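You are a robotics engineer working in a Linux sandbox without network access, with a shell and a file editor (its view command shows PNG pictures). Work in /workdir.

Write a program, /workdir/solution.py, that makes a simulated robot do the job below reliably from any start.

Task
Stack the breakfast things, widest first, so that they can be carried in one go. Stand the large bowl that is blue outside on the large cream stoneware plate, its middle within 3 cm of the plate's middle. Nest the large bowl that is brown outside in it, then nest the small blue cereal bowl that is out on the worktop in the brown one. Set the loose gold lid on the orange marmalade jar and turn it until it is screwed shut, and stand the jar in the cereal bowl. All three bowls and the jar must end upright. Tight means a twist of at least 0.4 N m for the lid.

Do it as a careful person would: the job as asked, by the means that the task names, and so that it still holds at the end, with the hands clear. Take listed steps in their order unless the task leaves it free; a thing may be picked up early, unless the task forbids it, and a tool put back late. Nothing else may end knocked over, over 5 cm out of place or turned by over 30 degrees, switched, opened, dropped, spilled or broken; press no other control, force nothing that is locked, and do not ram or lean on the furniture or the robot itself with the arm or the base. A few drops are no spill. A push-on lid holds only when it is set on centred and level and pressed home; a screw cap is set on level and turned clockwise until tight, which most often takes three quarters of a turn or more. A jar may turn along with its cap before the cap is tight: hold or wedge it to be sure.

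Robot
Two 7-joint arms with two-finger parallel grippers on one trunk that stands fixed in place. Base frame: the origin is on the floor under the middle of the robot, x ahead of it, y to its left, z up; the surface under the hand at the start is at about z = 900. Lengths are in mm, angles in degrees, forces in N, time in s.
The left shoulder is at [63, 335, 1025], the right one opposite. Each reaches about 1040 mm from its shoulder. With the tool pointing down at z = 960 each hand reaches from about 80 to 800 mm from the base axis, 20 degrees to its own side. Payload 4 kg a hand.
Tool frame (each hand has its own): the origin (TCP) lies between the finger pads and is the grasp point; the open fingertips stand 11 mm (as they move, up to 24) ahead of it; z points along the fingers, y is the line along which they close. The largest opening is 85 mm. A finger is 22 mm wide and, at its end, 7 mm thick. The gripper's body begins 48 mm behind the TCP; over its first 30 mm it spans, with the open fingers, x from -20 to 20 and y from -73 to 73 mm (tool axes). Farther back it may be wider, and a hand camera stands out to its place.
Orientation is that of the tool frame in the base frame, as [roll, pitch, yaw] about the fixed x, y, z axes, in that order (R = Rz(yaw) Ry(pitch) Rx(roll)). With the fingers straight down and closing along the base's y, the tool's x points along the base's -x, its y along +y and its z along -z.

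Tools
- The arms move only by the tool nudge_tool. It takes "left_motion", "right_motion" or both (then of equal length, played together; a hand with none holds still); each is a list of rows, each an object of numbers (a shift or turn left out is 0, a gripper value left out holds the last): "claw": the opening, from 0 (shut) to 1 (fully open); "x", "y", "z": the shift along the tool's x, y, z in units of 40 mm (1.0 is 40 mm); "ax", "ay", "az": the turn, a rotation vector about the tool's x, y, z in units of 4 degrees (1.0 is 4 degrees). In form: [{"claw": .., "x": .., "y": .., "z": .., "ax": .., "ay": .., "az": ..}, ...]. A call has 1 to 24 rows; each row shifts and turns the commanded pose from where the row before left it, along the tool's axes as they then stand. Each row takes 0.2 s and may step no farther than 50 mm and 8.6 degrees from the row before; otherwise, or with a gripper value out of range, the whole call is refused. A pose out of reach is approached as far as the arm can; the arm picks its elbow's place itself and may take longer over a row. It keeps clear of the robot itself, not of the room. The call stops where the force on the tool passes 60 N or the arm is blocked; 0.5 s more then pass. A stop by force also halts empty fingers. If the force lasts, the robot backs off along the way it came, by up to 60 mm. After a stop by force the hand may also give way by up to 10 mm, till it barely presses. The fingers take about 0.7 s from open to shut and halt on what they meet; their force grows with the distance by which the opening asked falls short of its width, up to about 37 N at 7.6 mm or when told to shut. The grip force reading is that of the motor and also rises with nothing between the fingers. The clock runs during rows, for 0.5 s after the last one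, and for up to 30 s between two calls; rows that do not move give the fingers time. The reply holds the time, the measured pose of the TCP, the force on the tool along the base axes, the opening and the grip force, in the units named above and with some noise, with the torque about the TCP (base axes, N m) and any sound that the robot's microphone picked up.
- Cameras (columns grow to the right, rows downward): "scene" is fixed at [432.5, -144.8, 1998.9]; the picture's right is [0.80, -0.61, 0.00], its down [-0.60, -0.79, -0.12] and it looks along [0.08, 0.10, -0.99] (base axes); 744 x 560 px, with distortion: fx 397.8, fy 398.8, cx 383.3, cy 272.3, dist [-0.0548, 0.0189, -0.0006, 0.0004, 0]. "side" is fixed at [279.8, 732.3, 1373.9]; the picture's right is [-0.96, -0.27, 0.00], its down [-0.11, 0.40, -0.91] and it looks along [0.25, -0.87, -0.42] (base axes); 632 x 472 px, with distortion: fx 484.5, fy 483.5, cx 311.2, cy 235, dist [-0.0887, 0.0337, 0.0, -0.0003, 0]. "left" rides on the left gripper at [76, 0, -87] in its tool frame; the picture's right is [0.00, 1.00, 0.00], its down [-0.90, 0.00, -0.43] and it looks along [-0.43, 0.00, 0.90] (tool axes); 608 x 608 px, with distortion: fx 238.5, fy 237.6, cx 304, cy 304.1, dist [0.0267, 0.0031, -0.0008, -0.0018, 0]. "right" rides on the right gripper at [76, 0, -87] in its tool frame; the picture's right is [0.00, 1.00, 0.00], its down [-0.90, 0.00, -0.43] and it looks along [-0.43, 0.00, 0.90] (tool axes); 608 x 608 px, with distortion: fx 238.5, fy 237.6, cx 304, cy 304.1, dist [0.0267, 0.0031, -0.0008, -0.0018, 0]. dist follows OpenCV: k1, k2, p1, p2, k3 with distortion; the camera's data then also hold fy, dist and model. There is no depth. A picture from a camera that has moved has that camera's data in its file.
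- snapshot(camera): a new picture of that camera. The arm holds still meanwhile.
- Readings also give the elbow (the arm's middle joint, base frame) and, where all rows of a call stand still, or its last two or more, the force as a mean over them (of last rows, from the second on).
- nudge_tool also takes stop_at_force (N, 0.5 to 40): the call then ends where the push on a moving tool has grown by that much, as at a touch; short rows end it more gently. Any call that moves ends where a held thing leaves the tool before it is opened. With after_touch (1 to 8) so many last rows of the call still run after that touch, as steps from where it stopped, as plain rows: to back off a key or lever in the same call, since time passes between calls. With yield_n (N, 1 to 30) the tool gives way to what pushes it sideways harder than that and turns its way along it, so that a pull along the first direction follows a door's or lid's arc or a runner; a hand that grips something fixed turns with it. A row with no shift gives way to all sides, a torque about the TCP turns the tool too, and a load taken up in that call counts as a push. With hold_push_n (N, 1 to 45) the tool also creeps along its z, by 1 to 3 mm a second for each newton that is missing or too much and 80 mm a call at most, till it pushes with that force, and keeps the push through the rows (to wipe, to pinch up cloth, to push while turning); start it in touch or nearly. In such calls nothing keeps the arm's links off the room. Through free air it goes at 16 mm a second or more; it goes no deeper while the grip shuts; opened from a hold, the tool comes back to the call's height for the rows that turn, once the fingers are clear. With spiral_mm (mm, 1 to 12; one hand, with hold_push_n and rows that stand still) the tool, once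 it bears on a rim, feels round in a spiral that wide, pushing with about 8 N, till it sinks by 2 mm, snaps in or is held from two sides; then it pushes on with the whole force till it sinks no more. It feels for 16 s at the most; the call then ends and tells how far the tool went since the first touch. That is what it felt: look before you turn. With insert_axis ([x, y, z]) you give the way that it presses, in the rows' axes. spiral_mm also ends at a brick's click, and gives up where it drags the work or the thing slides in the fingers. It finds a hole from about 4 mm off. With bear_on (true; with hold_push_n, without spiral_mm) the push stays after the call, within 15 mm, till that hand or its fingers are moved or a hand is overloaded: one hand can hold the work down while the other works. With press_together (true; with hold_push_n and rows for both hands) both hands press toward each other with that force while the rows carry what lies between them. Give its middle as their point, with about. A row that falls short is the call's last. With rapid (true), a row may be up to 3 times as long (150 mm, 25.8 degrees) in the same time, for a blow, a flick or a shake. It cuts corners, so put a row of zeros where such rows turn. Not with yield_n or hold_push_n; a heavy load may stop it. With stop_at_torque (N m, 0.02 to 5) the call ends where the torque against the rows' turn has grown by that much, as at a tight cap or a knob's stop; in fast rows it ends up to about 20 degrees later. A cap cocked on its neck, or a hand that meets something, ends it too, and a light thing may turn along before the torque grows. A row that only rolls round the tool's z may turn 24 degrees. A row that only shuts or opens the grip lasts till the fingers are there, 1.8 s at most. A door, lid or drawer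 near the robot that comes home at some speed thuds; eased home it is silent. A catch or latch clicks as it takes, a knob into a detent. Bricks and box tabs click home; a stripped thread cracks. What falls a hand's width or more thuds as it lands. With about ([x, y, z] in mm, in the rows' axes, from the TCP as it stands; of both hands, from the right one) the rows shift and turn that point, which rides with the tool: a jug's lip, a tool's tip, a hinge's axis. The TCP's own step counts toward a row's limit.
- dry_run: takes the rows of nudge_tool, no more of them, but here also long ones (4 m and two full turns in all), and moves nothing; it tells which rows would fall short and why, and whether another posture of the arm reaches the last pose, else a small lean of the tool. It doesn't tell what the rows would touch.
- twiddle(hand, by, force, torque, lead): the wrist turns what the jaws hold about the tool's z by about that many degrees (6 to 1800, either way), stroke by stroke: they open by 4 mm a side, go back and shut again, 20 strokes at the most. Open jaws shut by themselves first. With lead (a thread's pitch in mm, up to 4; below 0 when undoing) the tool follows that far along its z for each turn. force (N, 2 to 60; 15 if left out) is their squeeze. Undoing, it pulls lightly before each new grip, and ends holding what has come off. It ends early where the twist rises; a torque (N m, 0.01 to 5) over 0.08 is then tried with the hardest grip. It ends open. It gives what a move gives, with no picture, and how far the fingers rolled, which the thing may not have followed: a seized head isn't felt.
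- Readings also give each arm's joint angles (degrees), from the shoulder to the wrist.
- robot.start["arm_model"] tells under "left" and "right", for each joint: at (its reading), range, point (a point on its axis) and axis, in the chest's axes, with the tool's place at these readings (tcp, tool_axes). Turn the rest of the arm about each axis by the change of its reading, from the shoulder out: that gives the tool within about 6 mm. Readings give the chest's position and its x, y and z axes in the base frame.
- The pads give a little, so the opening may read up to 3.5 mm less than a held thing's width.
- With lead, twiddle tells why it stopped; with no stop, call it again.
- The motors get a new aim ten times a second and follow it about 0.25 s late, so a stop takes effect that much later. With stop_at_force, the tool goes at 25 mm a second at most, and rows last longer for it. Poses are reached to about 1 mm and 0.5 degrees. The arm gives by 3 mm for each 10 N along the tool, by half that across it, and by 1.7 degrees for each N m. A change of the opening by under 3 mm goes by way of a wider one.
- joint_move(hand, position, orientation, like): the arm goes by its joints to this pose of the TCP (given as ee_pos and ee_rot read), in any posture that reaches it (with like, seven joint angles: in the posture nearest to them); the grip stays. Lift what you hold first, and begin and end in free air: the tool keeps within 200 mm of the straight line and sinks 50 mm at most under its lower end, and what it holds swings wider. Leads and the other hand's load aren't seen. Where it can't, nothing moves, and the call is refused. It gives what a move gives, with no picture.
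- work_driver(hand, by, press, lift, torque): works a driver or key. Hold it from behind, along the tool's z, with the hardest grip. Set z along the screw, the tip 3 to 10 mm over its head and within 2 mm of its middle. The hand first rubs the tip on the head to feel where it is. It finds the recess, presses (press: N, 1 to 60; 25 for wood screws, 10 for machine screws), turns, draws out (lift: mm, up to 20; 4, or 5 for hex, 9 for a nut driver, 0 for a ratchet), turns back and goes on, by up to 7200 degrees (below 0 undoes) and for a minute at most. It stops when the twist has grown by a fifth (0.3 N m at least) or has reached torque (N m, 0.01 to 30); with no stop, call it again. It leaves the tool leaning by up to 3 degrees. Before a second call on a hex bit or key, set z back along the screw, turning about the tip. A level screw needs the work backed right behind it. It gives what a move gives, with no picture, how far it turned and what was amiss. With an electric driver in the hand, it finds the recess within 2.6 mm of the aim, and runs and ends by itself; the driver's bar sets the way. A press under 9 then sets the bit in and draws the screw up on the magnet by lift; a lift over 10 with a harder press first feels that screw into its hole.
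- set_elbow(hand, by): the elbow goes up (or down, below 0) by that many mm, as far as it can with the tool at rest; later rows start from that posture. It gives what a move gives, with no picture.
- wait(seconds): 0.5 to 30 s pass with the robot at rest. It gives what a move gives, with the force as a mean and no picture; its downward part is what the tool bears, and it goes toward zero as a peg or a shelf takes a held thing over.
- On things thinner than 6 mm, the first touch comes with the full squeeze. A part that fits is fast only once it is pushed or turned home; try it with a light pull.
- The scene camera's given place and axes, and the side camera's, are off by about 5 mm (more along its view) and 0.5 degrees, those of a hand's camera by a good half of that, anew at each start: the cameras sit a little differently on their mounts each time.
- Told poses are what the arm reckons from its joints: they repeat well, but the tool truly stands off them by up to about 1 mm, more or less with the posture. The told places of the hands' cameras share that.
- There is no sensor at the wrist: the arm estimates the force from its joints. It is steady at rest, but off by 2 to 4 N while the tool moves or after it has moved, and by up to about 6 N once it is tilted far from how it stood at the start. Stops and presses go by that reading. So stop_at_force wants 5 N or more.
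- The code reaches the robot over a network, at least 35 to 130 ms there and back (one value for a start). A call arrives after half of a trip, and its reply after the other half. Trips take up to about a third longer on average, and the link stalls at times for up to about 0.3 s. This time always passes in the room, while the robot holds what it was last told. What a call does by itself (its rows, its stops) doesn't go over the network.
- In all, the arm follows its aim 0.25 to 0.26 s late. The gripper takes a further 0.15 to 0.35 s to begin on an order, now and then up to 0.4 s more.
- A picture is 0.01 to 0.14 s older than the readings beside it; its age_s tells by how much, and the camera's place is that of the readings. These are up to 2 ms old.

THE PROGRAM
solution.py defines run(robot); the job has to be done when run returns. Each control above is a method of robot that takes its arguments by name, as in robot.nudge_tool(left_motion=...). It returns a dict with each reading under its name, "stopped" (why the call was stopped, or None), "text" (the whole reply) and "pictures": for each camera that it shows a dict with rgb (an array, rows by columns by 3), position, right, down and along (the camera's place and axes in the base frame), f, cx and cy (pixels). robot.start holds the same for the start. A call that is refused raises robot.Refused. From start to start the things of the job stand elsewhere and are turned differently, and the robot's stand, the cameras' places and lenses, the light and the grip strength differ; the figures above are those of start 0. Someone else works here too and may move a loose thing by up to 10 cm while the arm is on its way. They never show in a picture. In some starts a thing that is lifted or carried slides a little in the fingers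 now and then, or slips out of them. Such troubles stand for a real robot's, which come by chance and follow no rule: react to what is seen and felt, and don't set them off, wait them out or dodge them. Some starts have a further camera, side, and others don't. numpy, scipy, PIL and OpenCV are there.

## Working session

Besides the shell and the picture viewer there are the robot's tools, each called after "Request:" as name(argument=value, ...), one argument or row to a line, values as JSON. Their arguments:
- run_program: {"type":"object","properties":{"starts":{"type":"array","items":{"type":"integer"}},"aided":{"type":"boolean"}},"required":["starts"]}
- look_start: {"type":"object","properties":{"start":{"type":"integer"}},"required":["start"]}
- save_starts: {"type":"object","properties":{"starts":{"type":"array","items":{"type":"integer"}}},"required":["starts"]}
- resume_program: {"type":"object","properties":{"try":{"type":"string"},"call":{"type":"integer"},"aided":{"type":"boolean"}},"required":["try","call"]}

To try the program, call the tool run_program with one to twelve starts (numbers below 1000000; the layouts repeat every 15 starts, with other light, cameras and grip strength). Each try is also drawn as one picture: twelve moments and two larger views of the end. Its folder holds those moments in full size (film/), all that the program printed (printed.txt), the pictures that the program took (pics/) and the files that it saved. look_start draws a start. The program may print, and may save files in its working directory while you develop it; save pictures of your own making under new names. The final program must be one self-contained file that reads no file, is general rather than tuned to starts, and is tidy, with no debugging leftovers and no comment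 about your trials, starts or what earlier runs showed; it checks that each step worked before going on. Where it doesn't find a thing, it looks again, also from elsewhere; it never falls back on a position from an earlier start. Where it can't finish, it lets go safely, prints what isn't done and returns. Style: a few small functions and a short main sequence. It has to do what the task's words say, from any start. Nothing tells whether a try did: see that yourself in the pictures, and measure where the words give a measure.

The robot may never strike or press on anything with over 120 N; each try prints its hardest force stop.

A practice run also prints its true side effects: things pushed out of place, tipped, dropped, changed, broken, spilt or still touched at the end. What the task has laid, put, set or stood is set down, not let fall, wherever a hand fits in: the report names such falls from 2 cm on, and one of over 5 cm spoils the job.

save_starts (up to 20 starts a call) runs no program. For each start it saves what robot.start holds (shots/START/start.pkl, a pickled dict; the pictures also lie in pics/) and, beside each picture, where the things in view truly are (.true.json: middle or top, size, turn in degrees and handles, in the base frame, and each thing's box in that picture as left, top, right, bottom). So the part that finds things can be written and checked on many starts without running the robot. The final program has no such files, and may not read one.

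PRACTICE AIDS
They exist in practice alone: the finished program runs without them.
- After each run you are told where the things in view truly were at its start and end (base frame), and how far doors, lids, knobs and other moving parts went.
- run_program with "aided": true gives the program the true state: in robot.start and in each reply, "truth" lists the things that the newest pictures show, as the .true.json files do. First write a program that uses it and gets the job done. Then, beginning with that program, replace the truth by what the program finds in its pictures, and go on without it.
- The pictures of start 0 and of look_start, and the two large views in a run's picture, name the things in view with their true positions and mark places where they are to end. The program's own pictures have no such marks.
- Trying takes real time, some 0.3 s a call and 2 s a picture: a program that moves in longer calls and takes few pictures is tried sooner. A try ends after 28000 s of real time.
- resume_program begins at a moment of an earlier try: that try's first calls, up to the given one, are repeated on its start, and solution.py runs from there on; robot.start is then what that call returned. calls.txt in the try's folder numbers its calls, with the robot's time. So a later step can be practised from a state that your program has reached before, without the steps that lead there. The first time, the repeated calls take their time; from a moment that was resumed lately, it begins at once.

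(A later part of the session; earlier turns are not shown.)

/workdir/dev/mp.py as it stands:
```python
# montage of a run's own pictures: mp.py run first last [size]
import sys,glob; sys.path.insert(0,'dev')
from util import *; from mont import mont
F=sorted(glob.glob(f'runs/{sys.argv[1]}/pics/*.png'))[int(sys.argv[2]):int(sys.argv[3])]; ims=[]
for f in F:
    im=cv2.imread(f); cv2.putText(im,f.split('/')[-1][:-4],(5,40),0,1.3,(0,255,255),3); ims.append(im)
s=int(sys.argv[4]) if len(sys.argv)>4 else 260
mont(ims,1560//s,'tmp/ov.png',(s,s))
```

```bash
cd /workdir; cat dev/p2_task.py
```

```text
# ---------------------------------------------------------------- hands

class Hand:
    """One arm with its gripper and camera."""

    OPEN = 85
    WRIST = 309.5  # from the TCP back to the wrist
    NEAR, FAR = 285, 720  # how near to the shoulder the wrist may come, and how far it reaches
    OVERHEAD = WORKTOP + 210  # an empty hand clears everything at this height

    def __init__(self, robot, side):
        self.robot, self.side = robot, side
        self.sign = 1 if side == 'left' else -1
        self.shoulder = np.array([63, 335 * self.sign, 1025])
        joints = robot.start[side + '_joint angles']
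        self.pose = leaning(np.zeros(3), -self.sign * (joints[0] - joints[2] + joints[6]))
        self.mount = None
        self.taken_from = self.hold = None
        self.read(robot.start)

    def read(self, reply):
        rotation = Rotation.from_euler('xyz', reply[self.side + '_ee_rot'], degrees=True)
        self.pose = pose_of(reply[self.side + '_ee_pos'], rotation, self.pose[5])
        self.opening = reply[self.side + '_opening']
        self.twist = reply[self.side + '_torque'][2]
        self.joints = reply[self.side + '_joint angles']
        return reply

    def view(self, reply=None):
        reply = reply or self.robot.snapshot(camera=self.side)
        view = View(reply['pictures'][self.side])
        if self.mount is None and self.opening > 80:
            self.mount = mount_error(view, self.pose, self.opening)
        if self.mount is not None:
            view.eye += frame(self.pose).apply(self.mount)
        view.hide_gripper(self.pose, self.opening)
        return view

    def play(self, rows, **options):
        """Run rows; gives why they were stopped, or None."""
        try:
            reply = self.robot.nudge_tool(**{self.side + '_motion': rows}, **options)
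        except self.robot.Refused as refusal:
            raise Trouble(f'a move was refused ({refusal})') from None
        return self.read(reply)['stopped']

    def rows_to(self, goal, shares):
        poses = [self.pose + (goal - self.pose) * share for share in shares]
        steps = [np.r_[frame(a).inv().apply(b[:3] - a[:3]) / 40,
                       (frame(a).inv() * frame(b)).as_rotvec(degrees=True) / 4]
                 for a, b in zip(poses, poses[1:])]
        return [dict(zip(('x', 'y', 'z', 'ax', 'ay', 'az'), step.tolist())) for step in steps]

    def move(self, goal, speed=240, opening=None):
        """Go straight to a pose through free air, starting and ending softly."""
        change = goal - self.pose
        count = np.pi / 2 * max(np.linalg.norm(change[:3]) / (0.2 * speed),
                                np.linalg.norm(change[3:]) / (0.034 * speed), 1)
        legs = int(np.ceil(count / 24))
        shares = (1 - np.cos(np.linspace(0, np.pi, int(np.ceil(count / legs)) + 1))) / 2
        for leg in range(legs - 1, -1, -1):
            rows = self.rows_to(goal - change * leg / legs, shares)
            if opening is not None:
                rows[0]['claw'] = opening / self.OPEN
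            stopped = self.play(rows)
            if stopped or np.abs(goal - change * leg / legs - self.pose).max() > 8:
                raise Trouble(f'the {self.side} hand did not get there ({stopped or "fell short"})')

    def feel(self, goal, force):
        """Creep toward a pose until something is touched; gives the distance that is left."""
        count = np.clip(np.linalg.norm((goal - self.pose)[:3]) // 4.5, 1, 23)
        self.play(self.rows_to(goal, np.linspace(0, 1, int(count) + 2)), stop_at_force=force)
        return np.linalg.norm((goal - self.pose)[:3])

    def reach_round(self, goal, name):
        """Creep to a pose with the open fingers on both sides of a thing."""
        if all(self.feel(goal, 8) > 3.5 for _ in range(2)):
            raise Trouble(f'the fingers met something at the {name}')

    def grip(self, opening):
        self.play([{'claw': min(opening / self.OPEN, 1)}])

    def arm(self, pose):
        """From the shoulder to the wrist."""
        return drawn_back(pose, self.WRIST)[:3] - self.shoulder

    def raised(self, pose, height):
        """The pose lifted to at least this height, and drawn in as far as the reach demands."""
        pose = shifted(pose, max(height - pose[2], 0) * UP)
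        arm = self.arm(pose)
        excess = np.hypot(*arm[:2]) - np.sqrt(max(self.FAR ** 2 - arm[2] ** 2, 0))
        return shifted(pose, -max(excess, 0) * unit(arm * LEVEL))

    def over(self, place, heading, height=OVERHEAD):
        """The upright pose with the camera straight above a place."""
        return self.raised(leaning(np.r_[place[:2], height] - 76 * way(heading), heading), height)

    def travel(self, goal, opening=None):
        """Go to a pose over the top of everything on the worktop."""
        if apart(self.pose, goal) > 20 or np.abs(goal - self.pose)[3:].max() > 10:
            if self.pose[2] < self.OVERHEAD - 5:
                self.move(self.raised(self.pose, self.OVERHEAD))
            self.move(self.raised(goal, self.OVERHEAD), opening=opening)
        if opening is not None or np.abs(goal - self.pose).max() > 3:
            self.move(goal, 100, opening)

    def stand_by(self, ahead=360, aside=370):
        """Wait at the hand's own side, and unwind the shoulder there if it has crept round."""
        point = [ahead, aside * self.sign, WORKTOP + 320]
        self.travel(leaning(point, 65 * self.sign, 13, 155 * self.sign))
        if abs(self.joints[0]) > 60:
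            angles = frame(self.pose).as_euler('xyz', degrees=True).tolist()
            with suppress(self.robot.Refused):
                self.read(self.robot.joint_move(hand=self.side, position=point, orientation=angles,
                                                like=[0, 0, 0, 90, 0, 90, -65]))


# ---------------------------------------------------------------- the things on the worktop

class Scene:
    """The robot, and where the things of the job were last seen."""

    def __init__(self, robot):
        self.robot = robot
        self.hands = [Hand(robot, 'left'), Hand(robot, 'right')]
        self.places, self.homes, self.lid_turn = {}, {}, 0
        self.lost = SHAPES.keys() - {'closed jar'}
        views = [hand.view(robot.start) for hand in self.hands]
        views.append(View(robot.start['pictures']['scene']))
        for name in filter(self.lost.__contains__, SHAPES):
            if self.spot(views, name, 0.52):
                self.lost.discard(name)

    def known_bowls(self):
        return [name for name in self.places if SHAPES[name].wall and name not in self.lost]

    def spot(self, views, name, least=0.38):
        """Search the whole worktop for a thing.

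        A blue bowl has to show its colour, and no bowl stands where another one does.
        The small lid is the easiest to mistake.
        """
        shape = SHAPES[name]
        taken = [self.places[bowl] for bowl in self.known_bowls() if shape.wall]
        place, score = search(views, name, np.r_[600, 0, WORKTOP + shape.height], (380, 640),
                              taken=taken, trust=0 if shape.wall == 'blue' else 0.6)
        found = score > least + (0.16 if shape.cue == 'gold' else 0)
        if found:
            self.places[name] = place
        return found

    def stand_back(self, post=()):
        """Take both hands out of the way, the outer one first."""
        for hand in sorted(self.hands, key=lambda hand: -hand.pose[1] * hand.sign):
            with suppress(Trouble):
                hand.stand_by(*post)

    def overview(self, post):
        """Pictures of the worktop without the known bowls."""
        self.stand_back(post)
        views = [hand.view() for hand in self.hands]
        views.append(View(self.robot.snapshot(camera='scene')['pictures']['scene']))
        for view in views:
            for name in self.known_bowls():
                view.hide_thing(name, self.places[name])
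        return views

    def look_down_on(self, name):
        """Measure a thing from above its last place; False if it is not there."""
        place, top, seat = self.places[name], WORKTOP + SHAPES[name].height, SEATS.get(name)
        if seat and apart(place, self.places[seat.base]) < SHAPES[seat.base].radius:
            top = self.places[seat.base][2] + seat.rise
        self.places[name] = np.r_[place[:2], top, 0, 0]
        hand = self.hand_for(place)
        lookout = place[:3] - 1.3 * SHAPES[name].radius * way(-25 * hand.sign)
        hand.travel(hand.over(lookout, 65 * hand.sign, max(top + 110, hand.OVERHEAD)), hand.OPEN)
        return self.recheck(hand.view(), name, 130) and -10 < self.places[name][2] - top < 30

    def find_lost(self):
        """Look for each lost thing where it was last, then all over from several places."""
        for name in filter(self.lost.__contains__, SHAPES):
            if not (name in self.places and self.look_down_on(name)
                    or any(self.spot(self.overview(post), name) and self.look_down_on(name)
                           for post in ((360, 370), (480, 220), (300, 480)))):
                raise Trouble(f'the {name} is nowhere to be seen')
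            self.lost.discard(name)

    def hand_for(self, point):
        """The hand on that side; the other one makes room."""
        hand, other = sorted(self.hands, key=lambda hand: apart(hand.shoulder, point))
        if other.pose[1] * other.sign < 350:
            other.stand_by()
        return hand

    def recheck(self, view, name, spread, settled=False):
        """Measure a thing near its last place in a close picture; False if it is not there."""
        last = self.places[name]
        for other, place in self.places.items():
            alike = other != name and SHAPES[other].cue == SHAPES[name].cue
            if alike and (name == 'plate' or apart(place, last) > 100):
                view.hide_thing(other, place)
        guess, score = search([view], name, last, (spread, spread), 2.0)
        guesses, doubt = [last, guess], [10, 10, 2 if SHAPES[name].depth > 0 else 0.2, 0.05, 0.05]
        if SHAPES[name].wall and not settled:
            guesses += [np.r_[at[:3], 14 * way(bearing)[:2]]
                        for at in guesses for bearing in range(0, 360, 60)]
            doubt[2:] = 5, 5, 5
        place = measure(view, name, guesses, doubt)
        if place is None and name == 'jar' and score > 0.4 and apart(guess, last) > 8:
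            place = guess
        if place is not None:
            self.places[name] = place
        return place is not None

    def inspect(self, hand, name, spread=130):
        """Measure a thing from where the empty hand is, or else from higher up."""
        if not self.recheck(hand.view(), name, spread):
            hand.move(hand.raised(hand.pose, hand.pose[2] + 110))
            if not self.recheck(hand.view(), name, 130):
                self.lost.add(name)
                raise Trouble(f'the {name} is not where it was')

    def gap(self, point, ignore):
        """How far a point is from the nearest known thing."""
        return min((apart(point, place) - SHAPES[name].radius
                    for name, place in self.places.items() if name not in ignore), default=np.inf)

    def hurdle(self, name, end):
        """The highest known top that a thing passes over on its straight way to the end."""
        line = np.linspace(self.places[name][:2], end[:2], 40)
        tops = [place[2] for other, place in self.places.items() if other != name
                and np.hypot(*(line - place[:2]).T).min() - SHAPES[other].radius
                < SHAPES[name].radius + 20]
        return max(tops, default=WORKTOP)


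# ---------------------------------------------------------------- picking up

def grasp_pose(hand, name, place, bearing):
    """Bowls are pinched by the rim on the given side; jar and lid are taken across the middle."""
    grip = GRIPS[name]
    heading = bearing - hand.sign * (180 if 'jar' in name else 90)
    point = place[:3] + tilt(place).apply(grip.out * way(bearing) + grip.above * UP)
    for lean in range(grip.lean, grip.lean + 30, 2):
        pose = leaning(point, heading, lean, bearing) + np.r_[0, 0, 0, place[3:], 0]
        if np.linalg.norm(hand.arm(drawn_back(pose, grip.hover))) < hand.FAR:
            break
    return pose


def free_bearing(scene, hand, name, attempt):
    """The side to take a thing from: toward the robot, in reach and clear of its neighbours."""
    place, reach = scene.places[name], SHAPES[name].radius + 35
    liked = 160 + (0, 20, -20)[attempt % 3]
    sides = (90, -90) if 'jar' in name else (0, 180) if name == 'lid' else (0,)
    ignore = ['plate'] + [other for other, at in scene.places.items() if apart(at, place) < 30]

    def cost(bearing):
        fingers = place[:3] + reach * way(hand.sign * bearing + np.array(sides))
        gap = min(scene.gap(finger, ignore) for finger in fingers)
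        arm = np.linalg.norm(hand.arm(grasp_pose(hand, name, place, hand.sign * bearing)))
        return abs(bearing - liked) + 3 * max(35 - gap, hand.NEAR - arm, arm - hand.FAR, 0)

    return hand.sign * min(range(140 if SHAPES[name].wall else 105, 235, 5), key=cost)


def approach(scene, hand, name, attempt):
    """Hover by a thing and measure it, following it if it is moved; gives the pose to grasp it."""
    grip = GRIPS[name]
    for _ in range(6):
        aim, bearing = scene.places[name], free_bearing(scene, hand, name, attempt)
        hand.travel(drawn_back(grasp_pose(hand, name, aim, bearing), grip.hover), grip.opening)
        scene.inspect(hand, name)
        if np.abs(aim - scene.places[name]).max() < 8:
            return grasp_pose(hand, name, scene.places[name], bearing)
    raise Trouble(f'no steady sight of the {name}')


def check_hold(hand, name):
    """Make sure that the fingers are at rest, with the thing between them."""
    for _ in range(4):
        if hand.hold is None or abs(hand.opening - hand.hold) < 1:
            break
        hand.hold = hand.opening
        hand.play([{}] * 2)
    least, most = GRIPS[name].width
    if not least < hand.opening < most:
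        hand.hold = None
        raise Trouble(f'the {name} is not in the fingers')


def pick_up(scene, hand, name, pose, goal):
    """Take a thing and raise it by stages, watching the hold, till it clears all on its way."""
    start = scene.places[name]
    scene.homes.setdefault(name, start)
    height = scene.hurdle(name, goal) + SHAPES[name].height + headroom(name)
    hand.move(drawn_back(pose, fingertips(hand.opening) + 8 - 1.1 * GRIPS[name].above), 100)
    hand.reach_round(pose, name)
    hand.grip(0)
    hand.taken_from, hand.hold = start, hand.opening
    check_hold(hand, name)
    while scene.places[name][2] < height - 8:
        top = scene.places[name][2]
        rise = min(max(20, top - start[2]), height - top)
        carry(scene, hand, name, shifted(hand.pose, rise * UP), 100)
        look_at_load(scene, hand, name)
        place = scene.places[name]
< truncated lines 310-323 >
...pose to another."""
    return moved(place, before[:3], frame(after) * frame(before).inv(), (after - before)[:3])


def carry(scene, hand, name, pose, speed=150):
    before = hand.pose
    try:
        hand.move(hand.raised(pose, 0), speed)
    finally:
        scene.places[name] = ridden(scene.places[name], before, hand.pose)
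        check_hold(hand, name)


def bring(scene, hand, name, goal, top, speed=150, spin=0):
    """Carry a held thing over the goal, tilted like it and with its top at the given height."""
    place = scene.places[name]
    turn = tilt(goal) * Rotation.from_euler('z', spin, degrees=True) * tilt(place).inv()
    point = np.r_[goal[:2], top] + turn.apply(hand.pose[:3] - place[:3])
    carry(scene, hand, name, pose_of(point, turn * frame(hand.pose), hand.pose[5]), speed)


def look_at_load(scene, hand, name):
    """Measure how a thing has slid or sagged in the fingers; gives the picture of all else."""
    view, shape, last, tool = hand.view(), SHAPES[name], scene.places[name], frame(hand.pose)
    pivot, doubt = last[:3], [5, 2, 5, 0.05, 0.05, 0.05]
    guesses = [[0, 0, slide, 0, 0, 0] for slide in ((-12, -24, -36) if name == 'lid' else (12,))]
    if shape.wall:
        pivot = last[:3] + shape.edge * tilt(last).apply(
            unit(tilt(last).inv().apply(hand.pose[:3] - last[:3]) * LEVEL))
        middle, rim = tool.inv().apply([last[:3], pivot] - hand.pose[:3])
        inward = np.sign(middle[1])
        aside = inward * (hand.opening / 2 - 1 + 0.15 * max(-13 - rim[2], 0)) - rim[1]
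        guesses = [[0, aside, slide, inward * sag, 0, 0]
                   for sag in range(-6, 37, 6) for slide in (0, 15)]
        doubt = [2, 1.5, 4, 4, 2, 4]

    def slid(values):
        shift, turn = tool.apply(values.reshape(2, 3))
        return moved(last, pivot, Rotation.from_rotvec(turn, degrees=True), shift)

    place = measure(view, name, [np.zeros(6)] + guesses, doubt, slid)
    scene.places[name] = last if place is None else place
    ridden_up = name == 'lid' and scene.places[name][2] > hand.pose[2] + 4
    if ridden_up or place is None and 'jar' not in name:
        raise Trouble(f'the {name} does not sit well in the fingers')
    view.hide_thing(name, scene.places[name])
    return view


def set_down(scene, hand, name, goal):
    """Lower a held thing onto the goal by touch and let go."""
    for above in (scene.places[name][2] - goal[2], 32):
        if np.abs(shifted(goal, above * UP) - scene.places[name]).max() > 4:
            bring(scene, hand, name, goal, goal[2] + above, 120)
    if not SHAPES[name].wall:
        look_at_load(scene, hand, name)
    bring(scene, hand, name, goal, goal[2] + 22, 60)
    spare = 4.5 if name == 'lid' else 12  # a lid that is pushed far up the pads can jam on them
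    before, beyond = hand.pose, shifted(hand.pose, -(22 + spare) * UP)
    caught = all(hand.feel(beyond, force) > spare + 2.7 for force in (6, 8))
    if caught and name == 'lid':
        rub_home(hand)
    scene.places[name] = ridden(scene.places[name], before, hand.pose)
    let_go(hand, name)


def rub_home(hand):
    """Press lightly and go round in small circles, so that the lid finds the neck."""
    circle = 2.5 / 40 * way(np.arange(0, 721, 40))
    steps = np.diff(circle, axis=0, prepend=0, append=0).tolist()
    hand.play([{'x': x, 'y': y} for x, y, _ in steps], hold_push_n=5)


def let_go(hand, name):
    """Open and draw back. The lid may cling to a pad, so the pads first slide down past it."""
    if name == 'lid' and hand.hold is not None:
        hand.grip(hand.opening + 4)
        hand.feel(shifted(hand.pose, -3 * UP), 8)
    hand.grip(hand.opening + 11 if SHAPES[name].wall else hand.OPEN)
    hand.hold = None
    hand.move(hand.raised(drawn_back(hand.pose, GRIPS[name].hover + 10), 0), 80)


def put_back(scene, hand, name):
    """After trouble: set a held thing down where it came from, or failing that where it is."""
    home = hand.taken_from
    with suppress(Trouble):
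        if apart(scene.places[name], home) > 30:
            top = scene.hurdle(name, home) + SHAPES[name].height + headroom(name)
            bring(scene, hand, name, scene.places[name], top, 100)
        bring(scene, hand, name, home, max(scene.places[name][2], home[2] + 10))
    if hand.hold is not None:
        floor = shifted(hand.pose, (home[2] - scene.places[name][2] - 3) * UP)
        hand.feel(floor, 8)
        hand.feel(floor, 10)


# ---------------------------------------------------------------- stacking

def release_place(scene, hand, name):
    """Where to let a thing go so that its foot ends on the axis of its base."""
    seat, height = SEATS[name], SHAPES[name].height
    base = scene.places[seat.base]
    foot = base[:3] + tilt(base).apply((seat.rise - height) * UP)
    away = unit((scene.places[name][:3] - hand.pose[:3]) * LEVEL)
    return np.r_[foot + height * UP + seat.back * away, seat.tip * np.cross(UP, away)[:2]]


def pushed_aside(scene, name):
    """Whether this is the bowl on the plate, and no longer in its middle."""
    return name == 'blue bowl' and apart(scene.places[name], scene.places['plate']) > 19


def set_on_base(scene, hand, name):
    """Look past the held thing at its base, set it down there and see how it stands."""
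    seat = SEATS[name]
    base, mark = scene.places[seat.base], scene.places[seat.mark]
    if not scene.recheck(look_at_load(scene, hand, name), seat.mark, 12, settled=True):
        scene.lost |= {seat.base, seat.mark}
        raise Trouble(f'the {seat.base} is not where it was')
    scene.places[seat.base] = base + scene.places[seat.mark] - mark
    if pushed_aside(scene, seat.base):
        raise Trouble(f'the {seat.base} has been pushed aside')
    set_down(scene, hand, name, release_place(scene, hand, name))
    scene.inspect(hand, name, 30)


def move_onto_base(scene, hand, name, pose):
    base = scene.places[SEATS[name].base]
    pick_up(scene, hand, name, pose, base)
    spin = 50 * hand.sign - hand.pose[5] if SHAPES[name].wall else 0
    bring(scene, hand, name, base * [1, 1, 1, 0, 0], scene.places[name][2], spin=spin)
    set_on_base(scene, hand, name)


def is_seated(scene, name, limits):
    """Whether a thing is within these limits off the middle, off its height and off upright."""
    seat, place = SEATS[name], scene.places[name]
    base = scene.places[seat.base]
    misfit = apart(place, base), abs(place[2] - base[2] - seat.rise), slant(place)
    return bool(np.all(np.less(misfit, limits)))


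def roll_level(scene, name, attempt):
    """Pinch a nested bowl's rim: lift its low side if that stands clear, else lower the other."""
    place, base = scene.places[name], scene.places[SEATS[name].base]
    low = tilt(place).apply(SHAPES[name].edge * unit(tilt(place).apply(UP) * LEVEL))
    rim = place[:3] + 0.98 * (low if place[2] + low[2] > base[2] + 10 else -low)
    hand = scene.hand_for(rim)
    heading = 65 * hand.sign + (bearing_of(low) - 65 * hand.sign) % 180 - 90
    pinch = leaning(rim + (fingertips(0) - 8) * UP, heading)
    hand.travel(shifted(pinch, 20 * UP), 24)
    hand.reach_round(pinch, name)
    hand.grip(0)
    shift = 2 * unit(low) + ((base - place)[:3] if apart(base, place) > 12 else 0)
    hand.feel(np.r_[moved(pinch, place[:3], tilt(place).inv(), shift * LEVEL), heading], 8)
    hand.grip(24)
    hand.move(shifted(hand.pose, 30 * UP), 80)
    approach(scene, hand, name, attempt)


def stack_bowl(scene, name, attempt):
    """Stand a bowl upright in the middle of its base."""
    seat = SEATS[name]
    if pushed_aside(scene, seat.base) and not persist(scene, stack_bowl, seat.base):
        raise Trouble(f'the {seat.base} stays off the middle')
    hand = scene.hand_for(scene.places[name])
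    pose = approach(scene, hand, name, attempt)
    well = seat.play + attempt, 12, 5 + attempt
    nearly = (35, 25, 45) if seat.tip else well
    if not is_seated(scene, name, nearly):
        move_onto_base(scene, hand, name, pose)
    if seat.base == 'plate':
        scene.inspect(hand, seat.base, 40)
    for limit in (3.5, 4, 4.5, 5):
        if seat.tip and is_seated(scene, name, nearly) and slant(scene.places[name]) > limit:
            roll_level(scene, name, attempt)
    if not is_seated(scene, name, well):
        raise Trouble(f'the {name} stands askew')


# ---------------------------------------------------------------- the jar

def work_spot(scene):
    """A place for the jar where a large bowl stood, with room round it for both hands."""
    middle = min(scene.homes['blue bowl'], scene.homes['brown bowl'],
                 key=lambda place: apart(place, scene.places['lid']))
    liked = middle[:3] + [45, 10 * np.sign(middle[1]), 0]
    spots = middle[:3] + np.vstack([out * way(np.arange(0, 360, 20)) for out in (0, 25, 50)])
    spot = min(spots, key=lambda s: apart(s, liked) + 3 * max(100 - scene.gap(s, ['jar']), 0))
    return np.r_[spot[:2], WORKTOP + SHAPES['jar'].height, 0, 0]


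def bring_forward(scene, name, attempt):
    """Move the jar to where both hands can get at it."""
    spot = work_spot(scene)
    hand = scene.hand_for(spot)
    pick_up(scene, hand, name, approach(scene, hand, name, attempt), spot)
    set_down(scene, hand, name, spot)
    scene.places[name] = spot
    scene.inspect(hand, name, 30)


def set_lid_on(scene, name, attempt):
    """Put the lid on the jar's neck; from then on the two are one thing."""
    jar = scene.places['jar']
    hand = scene.hand_for(jar)
    pick_up(scene, hand, name, approach(scene, hand, name, attempt), jar)
    carry(scene, hand, name, hand.over(jar, 25 * hand.sign + 45, jar[2] + 70))
    set_on_base(scene, hand, name)
    if not is_seated(scene, name, (SEATS[name].play, 3.5, 4)):
        raise Trouble('the lid sits askew on the jar')
    scene.places['closed jar'] = scene.places.pop('lid') * [1, 1, 1, 0, 0]
    del scene.places['jar']


def watch(scene, hand, name):
    """Look at the jar from the outer side, leaving the other arm free to come and go."""
    side = 110 * hand.sign
    point = np.r_[scene.places[name][:2], hand.OVERHEAD] + 165 * way(side)
    hand.travel(leaning(point, -70 * hand.sign, 20, side), hand.OPEN)


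def steady_jar(scene, holder, watcher, name):
    """Take the jar round its body from the side, while the other hand watches."""
    heading = 25 * watcher.sign

    def hold():
        point = np.r_[scene.places[name][:2], WORKTOP + 48] - 4 * way(heading)
        return leaning(point, heading, 76, heading + 180)

    watch(scene, watcher, name)
    scene.inspect(watcher, name)
    holder.travel(leaning([300, 50 * holder.sign, WORKTOP + 300], heading), holder.OPEN)
    holder.move(shifted(drawn_back(hold(), 70), 160 * UP))
    holder.move(drawn_back(hold(), 70), 100)
    scene.inspect(watcher, name)
    holder.move(drawn_back(hold(), 55), 100)
    holder.reach_round(hold(), name)
    holder.grip(0)
    check_hold(holder, name)


def release_jar(holder):
    if holder.pose[2] < holder.OVERHEAD:
        holder.grip(holder.OPEN)
        holder.move(drawn_back(holder.pose, 75), 100)
        holder.move(holder.raised(holder.pose, holder.OVERHEAD + 30))
    holder.stand_by()


def mean_twist(hand, turn):
    """The twist on the hand while it turns on by a few small steps."""
    twists = []
    for _ in range(4):
        hand.play([{'az': turn / 4}, {}, {}])
        twists.append(hand.twist)
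    return np.mean(twists)


def turn_lid(scene, hand, name):
    """Screw the lid down in quarter turns until it holds against a firm twist."""
    start = 25 * hand.sign + 45
    hand.move(leaning(scene.places[name][:3] + 100 * UP, start))
    hand.move(leaning(scene.places[name][:3] + 40 * UP, start), 100)
    scene.inspect(hand, name, 20)
    hand.reach_round(leaning(scene.places[name][:3] + 7 * UP, start), name)
    for _ in range(9):
        hand.grip(0)
        check_hold(hand, 'lid')
        twist = 0
        if hand.play([{'az': 1, 'z': 0.033 / 40}] * 20, stop_at_torque=0.45):
            hand.play([{'az': 0.25}] * 8)
            twist = mean_twist(hand, 1.5)
        hand.grip(hand.opening + 12)
        scene.lid_turn += start - hand.pose[5]
        if twist and twist - mean_twist(hand, 0) > 0.5:
            if scene.lid_turn > 180:
                return
            hand.grip(0)
            hand.play([{'az': -1.5}] * 10)
            scene.lid_turn -= 60
            raise Trouble('the lid jammed before it was down')
        hand.play([{'az': (hand.pose[5] - start) / 20}] * 5)
    raise Trouble('the lid does not get tight')


def screw_shut(scene, name, attempt):
    hand = scene.hand_for(scene.places[name])
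    holder, = (other for other in scene.hands if other is not hand)
    try:
        steady_jar(scene, holder, hand, name)
        turn_lid(scene, hand, name)
    finally:
        hand.grip(hand.OPEN)
        watch(scene, hand, name)
        release_jar(holder)


def stand_jar(scene, name, attempt):
    """Stand the jar in its bowl. It can swing in the fingers, so if it leans, stand it anew."""
    hand = scene.hand_for(scene.places[name])
    for _ in range(3):
        move_onto_base(scene, hand, name, approach(scene, hand, name, attempt))
        watch(scene, hand, name)
        place = measure(hand.view(), name, [scene.places[name]], [10, 10, 3, 10, 10])
        if place is not None:
            scene.places[name] = place
            if is_seated(scene, name, (SEATS[name].play, 10, 4.5 + attempt)):
                return
    raise Trouble('the jar stands askew')


# ---------------------------------------------------------------- the job

STEPS = (
    (stack_bowl, 'blue bowl', 'stand the blue bowl on the plate'),
    (stack_bowl, 'brown bowl', 'nest the brown bowl in the blue one'),
    (stack_bowl, 'cereal bowl', 'nest the cereal bowl in the brown one'),
    (bring_forward, 'jar', 'bring the jar within reach of both hands'),
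    (set_lid_on, 'lid', 'set the lid on the jar'),
    (screw_shut, 'closed jar', 'screw the lid tight'),
    (stand_jar, 'closed jar', 'stand the jar in the cereal bowl'),
)


def persist(scene, step, name):
    """Run a step on a thing; after trouble, free the hands, find the thing anew and try again."""
    for attempt in range(7):
        try:
            scene.find_lost()
            step(scene, name, attempt)
            return True
        except Trouble as trouble:
            print('Trouble:', trouble)
        for hand in scene.hands:
            with suppress(Trouble):
                if hand.hold is not None:
                    put_back(scene, hand, name)
                if hand.hold is not None or hand.pose[2] < hand.OVERHEAD - 5:
                    let_go(hand, name)
        if attempt:
            scene.stand_back()
        scene.lost.add(name)
    return False


def run(robot):
    scene, todo = Scene(robot), list(STEPS)
    while todo and persist(scene, *todo[0][:2]):
        todo.pop(0)
    scene.stand_back()
    print('Not done: ' + '; '.join(words for _, _, words in todo) if todo else 'All done.')
```

```bash
cd /workdir; sed -n 305,326p dev/p2_task.py; python3 dev/mp.py 036_start30020 46 54 390; sed -n 1,110p dev/p1_vision.py
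```

```text
        top = scene.places[name][2]
        rise = min(max(20, top - start[2]), height - top)
        carry(scene, hand, name, shifted(hand.pose, rise * UP), 100)
        look_at_load(scene, hand, name)
        place = scene.places[name]
        slide = tilt(place).inv().apply(hand.pose[:3] - place[:3])[2] - GRIPS[name].above
        if slide > 14 or slant(place - start) > 20:
            raise Trouble(f'the {name} has slid in the fingers')


# ---------------------------------------------------------------- carrying and setting down

def headroom(name):
    """How high a thing is carried over others; a bowl needs room to sag."""
    return 50 if SHAPES[name].wall else 30


def ridden(place, before, after):
    """Where a held thing is once the hand has gone from one pose to another."""
    return moved(place, before[:3], frame(after) * frame(before).inv(), (after - before)[:3])


"""Stack plate, three bowls and the closed marmalade jar.

Lengths are in mm and angles in degrees, in the base frame.
A thing's place is [x, y, z, tilt x, tilt y]: the middle of its top circle and its tilt as a
rotation vector. A hand's pose is [x, y, z, lean x, lean y, heading]: the TCP, the lean from
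straight down as a rotation vector, and the bearing of the side that carries the camera.
"""
from collections import namedtuple
from contextlib import suppress

import cv2
import numpy as np
from scipy.optimize import least_squares
from scipy.spatial.transform import Rotation

WORKTOP = 900.0
UP = np.array([0.0, 0.0, 1.0])
LEVEL = 1 - UP

# edge: radius of the outline that shows in the cue; depth: how far that outline reaches down
# (below 0: it is a bore); wall: the colour outside.
Shape = namedtuple('Shape', 'radius height cue edge depth wall')
SHAPES = {
    'plate': Shape(140, 24, 'white', 139.6, 0, None),
    'blue bowl': Shape(110, 100, 'white', 108.5, 0, 'blue'),
    'brown bowl': Shape(105, 100, 'white', 103.5, 0, 'brown'),
    'cereal bowl': Shape(75, 68, 'white', 73.5, 0, 'blue'),
    'jar': Shape(36, 103, 'orange', 23.8, -17, None),
    'lid': Shape(31, 14, 'gold', 29.4, 13, None),
    'closed jar': Shape(36, 107, 'gold', 29.4, 13, None),
}

# lean: of the wrist; out, above: the TCP from the middle of the thing's top; opening: before the
# grip; width: the openings that mean a hold; hover: how far back the hand stops to look.
Grip = namedtuple('Grip', 'lean out above opening width hover')
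GRIPS = {
    'blue bowl': Grip(29, 96, -38, 46, (2, 36), 93),
    'brown bowl': Grip(29, 91, -38, 46, (2, 36), 93),
    'cereal bowl': Grip(22, 72, -10, 46, (2, 30), 62),
    'jar': Grip(25, 3, -31, 85, (48, 76), 98),
    'lid': Grip(0, 0, 8.5, 85, (56, 65), 45),
    'closed jar': Grip(25, 3, -34, 85, (48, 76), 94),
}

# mark: what shows of the base past the held thing; rise: of the thing's top over that of its base;
# play: how far off the middle it may end. A nested bowl is let go tipped (tip) and shifted (back)
# away from the fingers, which have no room between the walls.
Seat = namedtuple('Seat', 'base mark rise play tip back')
SEATS = {
    'blue bowl': Seat('plate', 'plate', 84, 12, 0, 0),
    'brown bowl': Seat('blue bowl', 'blue bowl', 26, 15, 21, -3),
    'cereal bowl': Seat('brown bowl', 'brown bowl', -22, 15, 12, 8),
    'lid': Seat('jar', 'jar', 6, 6, 0, 0),
    'closed jar': Seat('cereal bowl', 'brown bowl', 48, 12, 0, 0),
}

HEADSPACE = 35  # from the jar's mouth down to the marmalade
CLOSE, WIDE = (12, 8, 4, 3), (24, 16, 10, 8, 6, 4, 3)  # pixels searched for edges, round by round


class Trouble(Exception):
    """A step did not go as planned."""


# ---------------------------------------------------------------- geometry

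def unit(v):
    return v / (np.linalg.norm(v, axis=-1, keepdims=True) + 1e-9)


def ramp(v, zero, one):
    return np.clip((v - zero) / (one - zero), 0, 1)


def way(bearing):
    a = np.radians(bearing)
    return np.stack([np.cos(a), np.sin(a), 0 * a], -1)


def bearing_of(v):
    return np.degrees(np.arctan2(v[1], v[0]))


def apart(a, b):
    return float(np.hypot(a[0] - b[0], a[1] - b[1]))


def tilt(place):
    return Rotation.from_rotvec([place[3], place[4], 0], degrees=True)


def slant(place):
    return float(np.hypot(place[3], place[4]))


def frame(pose):
    return tilt(pose) * Rotation.from_euler('xz', [180, pose[5]], degrees=True)


def place_of(point, axis):
    angle = np.degrees(np.arctan2(np.hypot(*axis[:2]), axis[2]))
    return np.r_[point, angle * unit(np.array([-axis[1], axis[0]]))]


def pose_of(point, rotation, near_heading):
    place = place_of(point, rotation.apply(-UP))
    heading = bearing_of((tilt(place).inv() * rotation).apply([1, 0, 0]))
    return np.r_[place, near_heading + (heading - near_heading + 180) % 360 - 180]
```

View /workdir/tmp/ov.png

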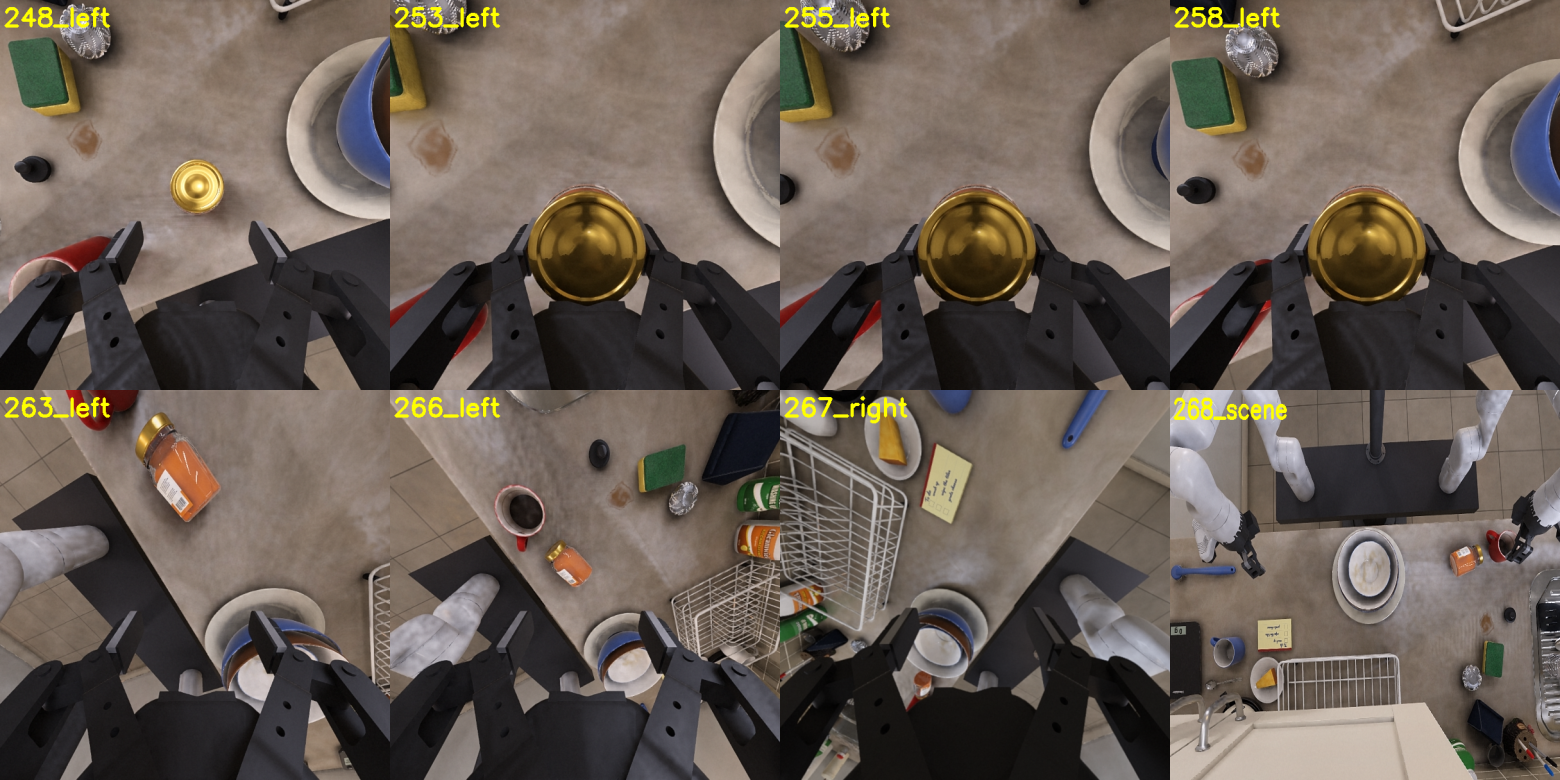

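```bash
cd /workdir; ls runs | wc -l; for d in runs/*; do if grep -q -i "not in the fingers\|left the\|slipped" $d/printed.txt 2>/dev/null; then echo "== $d: $(grep -i 'Trouble\|done' $d/printed.txt | sort | uniq -c | sort -rn | cut -c1-110 | tr '\n' '|' | tr -s ' ' | cut -c1-330)"; fi; done; ls runs | cut -d_ -f1 | uniq -c | tr '\n' ' ' | tr -s ' '
```

```text
163
== runs/010_start3:  1 Not done: gave up on the brown bowl|
== runs/025_start30:  6 Trouble: the lid sits askew on the jar| 1 Trouble: the lid is not where it was| 1 Trouble: the cereal bowl is not in the fingers| 1 Not done: set the lid on the jar; screw the lid tight; stand the jar in the cereal bowl|
== runs/025_start33:  1 Trouble: the jar is not in the fingers| 1 All done.|
== runs/031_start55:  1 Trouble: the jar is not in the fingers| 1 All done.|
== runs/033_start110:  1 Trouble: the jar is not in the fingers| 1 Trouble: the brown bowl has slid in the fingers| 1 All done.|
== runs/036_start30020:  6 Trouble: the closed jar is nowhere to be seen| 1 Trouble: the closed jar is not in the fingers| 1 Not done: stand the jar in the cereal bowl|
 1 002 1 003 1 004 1 005 1 006 3 007 3 008 6 009 6 010 1 011 1 012 6 013 12 014 4 015 2 016 6 017 6 018 1 019 1 020 8 021 12 025 1 026 1 027 1 028 12 029 1 030 12 031 12 032 12 033 12 034 4 035 12 036 
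```

```bash
cd /workdir; sed -n 110,420p dev/p1_vision.py; cat dev/build.sh; cat dev/p3_debug.py; ls dev
```

```text
def moved(place, pivot, turn, shift):
    """The place after a turn about a pivot and a shift."""
    return place_of(pivot + shift + turn.apply(place[:3] - pivot), (turn * tilt(place)).apply(UP))


def leaning(point, heading, lean=0, toward=0):
    """The pose at a point with the wrist leaning toward a bearing."""
    return np.r_[point, lean * way(toward + 90)[:2], heading]


def shifted(pose, by):
    return np.r_[pose[:3] + by, pose[3:]]


def drawn_back(pose, by):
    return shifted(pose, frame(pose).apply(-by * UP))


def fingertips(opening):
    """How far the fingertips stand ahead of the TCP: they swing on an arc."""
    return np.sqrt(57.5 ** 2 - (opening / 2 - 5.5) ** 2) - 33


# ---------------------------------------------------------------- pictures

def disc(radius):
    return cv2.getStructuringElement(cv2.MORPH_ELLIPSE, (2 * int(radius) + 1,) * 2)


class View:
    """One picture: its camera and its colour cues."""

    def __init__(self, picture):
        self.picture = picture
        self.eye = np.array(picture['position'], float)
        self.axes = np.array([picture['right'], picture['down'], picture['along']], float)
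        light = np.log(cv2.GaussianBlur(picture['rgb'].astype(np.float32), (0, 0), 0.7) + 8)
        pale = light[light.min(2) >= np.percentile(light.min(2), 60)]
        light -= np.median(pale - pale[:, 1:2], 0)
        red, yellow = light[..., 0] - light[..., 1], light[..., 1] - light[..., 2]
        self.cues = {
            'white': light.min(2),
            'dark': -light.max(2),
            'gold': (ramp(yellow, 0.1, 0.55) * ramp(red, -0.2, -0.04)
                     * ramp(red - 0.35 * yellow, 0.22, 0.08)),
            'orange': ramp(red, 0.2, 0.55) * ramp(yellow - 0.4 * red, 0, 0.25),
            'blue': ramp(-red - yellow, 0.3, 0.7),
            'brown': ramp(red, 0.1, 0.25) * ramp(yellow, 0.05, 0.2),
        }
        bright = ramp(light[..., 0] - np.percentile(light[..., 0], 70), -0.2, 0.1)
        self.cues['marmalade'] = ramp(self.cues['orange'], 0, 0.5) * bright

    def project(self, points):
        x, y, z = np.moveaxis((points - self.eye) @ self.axes.T, -1, 0)
        z = np.maximum(z, 0.3 * np.hypot(x, y) + 1e-6)
        x, y, p = x / z, y / z, self.picture
        k1, k2, p1, p2, k3 = p.get('dist', np.zeros(5))
        r = x * x + y * y
        gain = 1 + r * (k1 + r * (k2 + r * k3))
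        u = x * gain + 2 * p1 * x * y + p2 * (r + 2 * x * x)
        v = y * gain + p1 * (r + 2 * y * y) + 2 * p2 * x * y
        return np.stack([p['f'] * u + p['cx'], p.get('fy', p['f']) * v + p['cy']], -1)

    def sample(self, cue, pixels):
        """The cue at a grid of pixels; NaN where nothing is seen."""
        return cv2.remap(self.cues[cue], pixels.astype(np.float32), None, cv2.INTER_LINEAR,
                         borderMode=cv2.BORDER_CONSTANT, borderValue=np.nan)

    def hide(self, points):
        """Leave out what lies behind the hull of these points."""
        mask = np.zeros(self.cues['white'].shape, np.uint8)
        cv2.fillConvexPoly(mask, cv2.convexHull(self.project(points).astype(np.int32)), 1)
        mask = cv2.dilate(mask, np.ones((7, 7))) > 0
        for cue in self.cues.values():
            cue[mask] = np.nan

    def hide_thing(self, name, place):
        ring = (SHAPES[name].radius + 2) * way(np.arange(0, 360, 6))
        belly = 0.85 * ring - SHAPES[name].height / 2 * UP
        self.hide(place[:3] + tilt(place).apply(np.vstack([ring, belly])))

    def hide_gripper(self, pose, opening):
        y, z = opening / 2, fingertips(opening)
        parts = ((11, [(y, z), (y + 8, z), (y, z - 40), (y + 16, z - 25)]),
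                 (12, [(y + 10, z - 40), (y + 31, z - 45), (74, -72), (40, -72)]),
                 (20, [(y + 2, z - 40), (y + 14, z - 40), (25, -78), (5, -78)]),
                 (32, [(0, -62), (38, -62), (38, -80), (0, -80)]))
        for side in (-1, 1):
            for half, profile in parts:
                corners = [(x, side * b, c) for x in (-half, half) for b, c in profile]
                self.hide(pose[:3] + frame(pose).apply(corners))


def fit_outline(view, cue, outline, guess, doubt, reaches):
    """Fit outline(values) -> (points, tangents) to edges where the cue rises toward the inside.

    Gives the values, the share of the outline that is in view and the share of that on edges.
    """
    values = guess = np.array(guess, float)
    for reach in reaches:
        points, tangents = outline(values)
        pixels = view.project(points)
        inward = unit(view.project(points + tangents) - pixels)[:, ::-1] * [1, -1]
        steps = np.arange(-reach - 1, reach + 1.1, 0.5)
        profile = view.sample(cue, pixels[:, None] + steps[:, None] * inward[:, None])
        rise, steps = profile[:, 2:] - profile[:, :-2], steps[1:-1]
        seen = np.isfinite(rise[:, np.abs(steps) <= 3]).all(1)
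        rise = np.maximum(np.nan_to_num(rise), 0)
        dip = profile - np.fmin.accumulate(profile[:, ::-1], 1)[:, ::-1]
        doubtful = 0.5 * (steps / reach) ** 2 + np.nan_to_num(dip[:, 2:]) / 0.4
        best = np.argmax(np.tanh(rise / 0.3) * np.exp(-doubtful), 1)
        weight = rise ** 2 * (np.abs(steps - steps[best, None]) <= 1)
        edges = pixels + (weight @ steps / (weight.sum(1) + 1e-12))[:, None] * inward
        found = seen & (weight.max(1) > 0.04 ** 2)

        def misses(v):
            return ((view.project(outline(v)[0]) - edges) * inward).sum(1)[found]

        def residuals(v):
            miss = misses(v) * 3 / reach
            return np.r_[np.sign(miss) * np.sqrt(np.log1p(miss ** 2)), (v - guess) / doubt]

        values = least_squares(residuals, values, ftol=1e-4).x
    return values, seen.mean(), (np.abs(misses(values)) < 2).sum() / max(seen.sum(), 1)


def mount_error(view, pose, opening):
    """How far a hand's camera is off its told place, from the outline of the finger pads."""
    lines = [(np.array([7, opening / 2, 0]), np.array([-6, opening / 2, 0]), 8),
             (np.array([-11, opening / 2, -7]), np.array([-11, opening / 2, -34]), 14)]
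    points = np.vstack([np.linspace(a, b, n) * [1, side, 1] + fingertips(opening) * UP
                        for side in (-1, 1) for a, b, n in lines])
    tangents = np.vstack([np.tile(side * unit(b - a), (n, 1))
                          for side in (-1, 1) for a, b, n in lines])
    tool = frame(pose)
    error, _, match = fit_outline(
        view, 'dark', lambda e: (pose[:3] + tool.apply(points - e), tool.apply(tangents)),
        np.zeros(3), 4, (14, 8, 4, 2))
    return error if match > 0.8 else None


def measure(view, name, guesses, doubt, placed=np.asarray):
    """A thing's place, as placed(values) fitted to its outline; None if it is not seen.

    The further guesses are tried only where the first one does not fit well.
    """
    shape, outward = SHAPES[name], way(np.arange(0, 360, 3))
    along = way(np.arange(0, 360, 3) + 90)

    def outline(values):
        place = placed(values)
        axes = tilt(place).as_matrix().T
        points = place[:3] + shape.edge * outward @ axes
        facing = ((view.eye - points) * (outward @ axes)).sum(1)
        lower = (facing * shape.depth > 0)[:, None]
        return points - lower * abs(shape.depth) * axes[2], along @ axes

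    fits = [fit_outline(view, shape.cue, outline, guesses[0], doubt, CLOSE)]
    if fits[0][1] < 0.27 or fits[0][2] < 0.8:
        fits += [fit_outline(view, shape.cue, outline, guess, doubt, reaches)
                 for guess in guesses[1:] for reaches in (CLOSE, WIDE)]
    values, seen, match = max(fits, key=lambda fit: fit[1] * (fit[2] - 0.6))
    return placed(values) if seen > 0.2 and match > 0.65 else None


def likeness(view, shape, grid, cell):
    """For each point of a level grid: how much of the outline round it is matched, and seen."""
    cue = view.sample(shape.cue, view.project(grid))
    slope = np.gradient(cv2.GaussianBlur(cue, (5, 5), 1.1))[::-1]
    strength = np.sqrt(slope[0] ** 2 + slope[1] ** 2 + 0.04 ** 2)
    span = np.arange(-(shape.edge // cell) - 2, shape.edge // cell + 3) * cell
    x, y = np.meshgrid(span, span)
    ring = ramp(np.abs(np.hypot(x, y) - shape.edge), 1.5 * cell, 0)
    ring /= ring.sum()
    matched = sum(cv2.filter2D(np.nan_to_num(s / strength), -1, -ring * along / shape.edge)
                  for s, along in zip(slope, (x, y)))
    return matched, cv2.filter2D(np.isfinite(strength).astype(np.float32), -1, ring)


def filling(view, grid, cell):
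    """Like likeness, for the jar: its glass hardly shows, so go by the patch of marmalade."""
    cue = view.sample('marmalade', view.project(grid - HEADSPACE * UP))
    seen = np.isfinite(cue).astype(np.float32)

    def mean(values, radius):
        patch = disc(radius / cell)
        return cv2.filter2D(np.nan_to_num(values), -1, patch / patch.sum())

    return 1.4 * (mean(cue, 30) - mean(cue, 66)), mean(seen, 30)


def wall_colour(view, shape, grid):
    """For each point of a level grid: whether a bowl's wall there has the colour, and is seen."""
    toward = unit((view.eye - grid) * LEVEL)
    wall = grid + 0.93 * shape.radius * toward - 0.22 * shape.height * UP
    colour = view.sample(shape.wall, view.project(wall))
    seen = np.isfinite(colour) & ((unit(view.eye - wall) * toward).sum(-1) > 0.45)
    return np.where(seen, colour, 0), seen


def search(views, name, middle, spread, cell=3.0, taken=(), trust=0.6):
    """The likeliest place of an upright thing whose top is level with middle, and its score.

    taken: places to leave out; trust: how far a wall that does not show counts as the right colour.
    """
    shape = SHAPES[name]
    x, y = np.meshgrid(*(np.arange(-s - shape.radius, s + shape.radius, cell) for s in spread))
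    grid = middle[:3] + np.stack([x, y, 0 * x], -1)
    matched, seen = zip(*(filling(view, grid, cell) if name == 'jar'
                          else likeness(view, shape, grid, cell) for view in views))
    slack = np.ones((5, 5) if len(views) > 1 else (1, 1))
    score = sum(0.7 * cv2.dilate(m, slack) + 0.3 * m for m in matched) / (sum(seen) + 0.2)
    if shape.wall:
        coloured, seen = np.sum([wall_colour(view, shape, grid) for view in views], 0)
        score *= 0.3 + 0.7 * np.where(seen, coloured / np.maximum(seen, 1), trust)
    for place in taken:
        score[np.linalg.norm(grid[..., :2] - place[:2], axis=-1) < 90] = 0
    score[(np.abs(x) > spread[0]) | (np.abs(y) > spread[1])] = 0
    best = np.unravel_index(np.argmax(score), score.shape)
    return np.r_[grid[best], 0, 0], score[best]

#!/bin/bash
cd /workdir
if [ "$1" = final ]; then cat dev/p1_vision.py dev/p2_task.py > solution.py; else cat dev/p1_vision.py dev/p2_task.py dev/p3_debug.py $1 > solution.py; fi
python3 -c "import ast;ast.parse(open('solution.py').read())"; date


# DEBUG
import pickle
np.set_printoptions(precision=1, suppress=True, linewidth=200)
TRUE = {}
_print, _dbg = print, open('dbg.txt', 'w')
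def dbg(*a): _print(*a, file=_dbg, flush=True)
def print(*a): _print(*a); dbg('!!', *a)
def _name(o):
    if 'centre' not in o: return None
    n = o['name']
    if n == 'serving bowl': return 'blue bowl' if max(o['size']) > 215 else 'brown bowl'
    return {'large stoneware plate': 'plate', 'orange marmalade jar': 'jar'}.get(n, n)
class Spy:
    def __init__(s, robot):
        s.r = robot; s.start = robot.start; s.Refused = robot.Refused; s.n = 0; s.log = []; s.note(robot.start)
    def note(s, r):
        s.last = r
        t = r.get('truth') or []
        if r.get('pictures'):
            for o in t:
                if _name(o) in SHAPES: TRUE[_name(o)] = o
            s.log.append(dict({k: v for k, v in r.items() if k not in ('pictures', 'text')}, call=s.n, cams=list(r['pictures']), eyes=[np.array(p['position']) for p in r['pictures'].values()]))
            pickle.dump(s.log, open('log.pkl', 'wb'))
    def __getattr__(s, f):
        def call(**kw):
            r = getattr(s.r, f)(**kw); s.n += 1; s.note(r)
            if f == 'snapshot': dbg(f'#{s.n} snap', kw['camera']); return r
            h = kw.get('hand') or ('left' if 'left_motion' in kw else 'right')
            extra = [l for l in r['text'].split('\n') if not l.startswith(('left_', 'right_', 'chest', 'time_s', 'truth', 'stopped')) and 'joints allow' not in l]
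            import sys
            fr = sys._getframe(1); names = []
            while fr and len(names) < 4: names.append(fr.f_code.co_name); fr = fr.f_back
            st = r['stopped'] or ''
            if 'changed by as much' in st: st = 'TOUCH'
            dbg(f'#{s.n}', r['time_s'], h[0], '<'.join(names[1:3]), np.array(r[h + '_ee_pos']), 'F', np.array(r[h + '_contact_force']), 'Tz', r[h + '_torque'][2], 'o', r[h + '_opening'], r[h + '_finger_force'], 'j', np.round(r[h + '_joint angles']).astype(int).tolist(), st[:300], ' '.join(extra)[:300])
            return r
        return call
_measure, _search, _run = measure, search, run
def _true(name):
    o = TRUE.get('lid' if name == 'closed jar' else name)
    if not o: return ''
    return f"TRUE {np.array(o['centre']).astype(int)} top {o['centre'][2] + (7 if name == 'closed jar' else SHAPES[name].height / 2)} tilt {o['tilt']} yaw {o['yaw']}"
_fit, FITS = fit_outline, []
def fit_outline(*a):
    r = _fit(*a); FITS.append(r); return r
def measure(view, name, guesses, doubt, placed=np.asarray):
    FITS.clear()
    p = _measure(view, name, guesses, doubt, placed)
    b = max(FITS, key=lambda f: f[1] * (f[2] - .6))
    g = np.array(guesses[0]) if placed is np.asarray else placed(np.zeros(6))
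    dbg('    ' + 'HM'[placed is np.asarray], name, g, '->', p, f'seen {b[1]:.2f} match {b[2]:.2f} n{len(FITS)}', _true(name)); return p
def search(views, name, *a, **k):
    p, sc = _search(views, name, *a, **k)
    dbg('    S', name, len(views), p[:3], round(float(sc), 2)); return p, sc
def run(robot):
    _run(Spy(robot))
build.sh
cases.py
core0.py
e1.py
e10.py
e11.py
e12.py
e2.py
e3.py
e4.py
e5.py
e6.py
e7.py
e8.py
e9.py
ed.py
fake.py
final_033.py
final_036.py
fp.py
held.py
lid.py
mont.py
mp.py
ov.py
p1_vision.bak031
p1_vision.py
p2_old.py
p2_old2.py
p2_old3.py
p2_task.bak029
p2_task.bak034
p2_task.py
p3_debug.py
pr.sh
rm.py
rolls.py
show.sh
slides.py
sum.py
tc.py
to.py
tr.py
ts.py
tv.py
util.py
v0.py
x1.py
x2.py
x3.py
```

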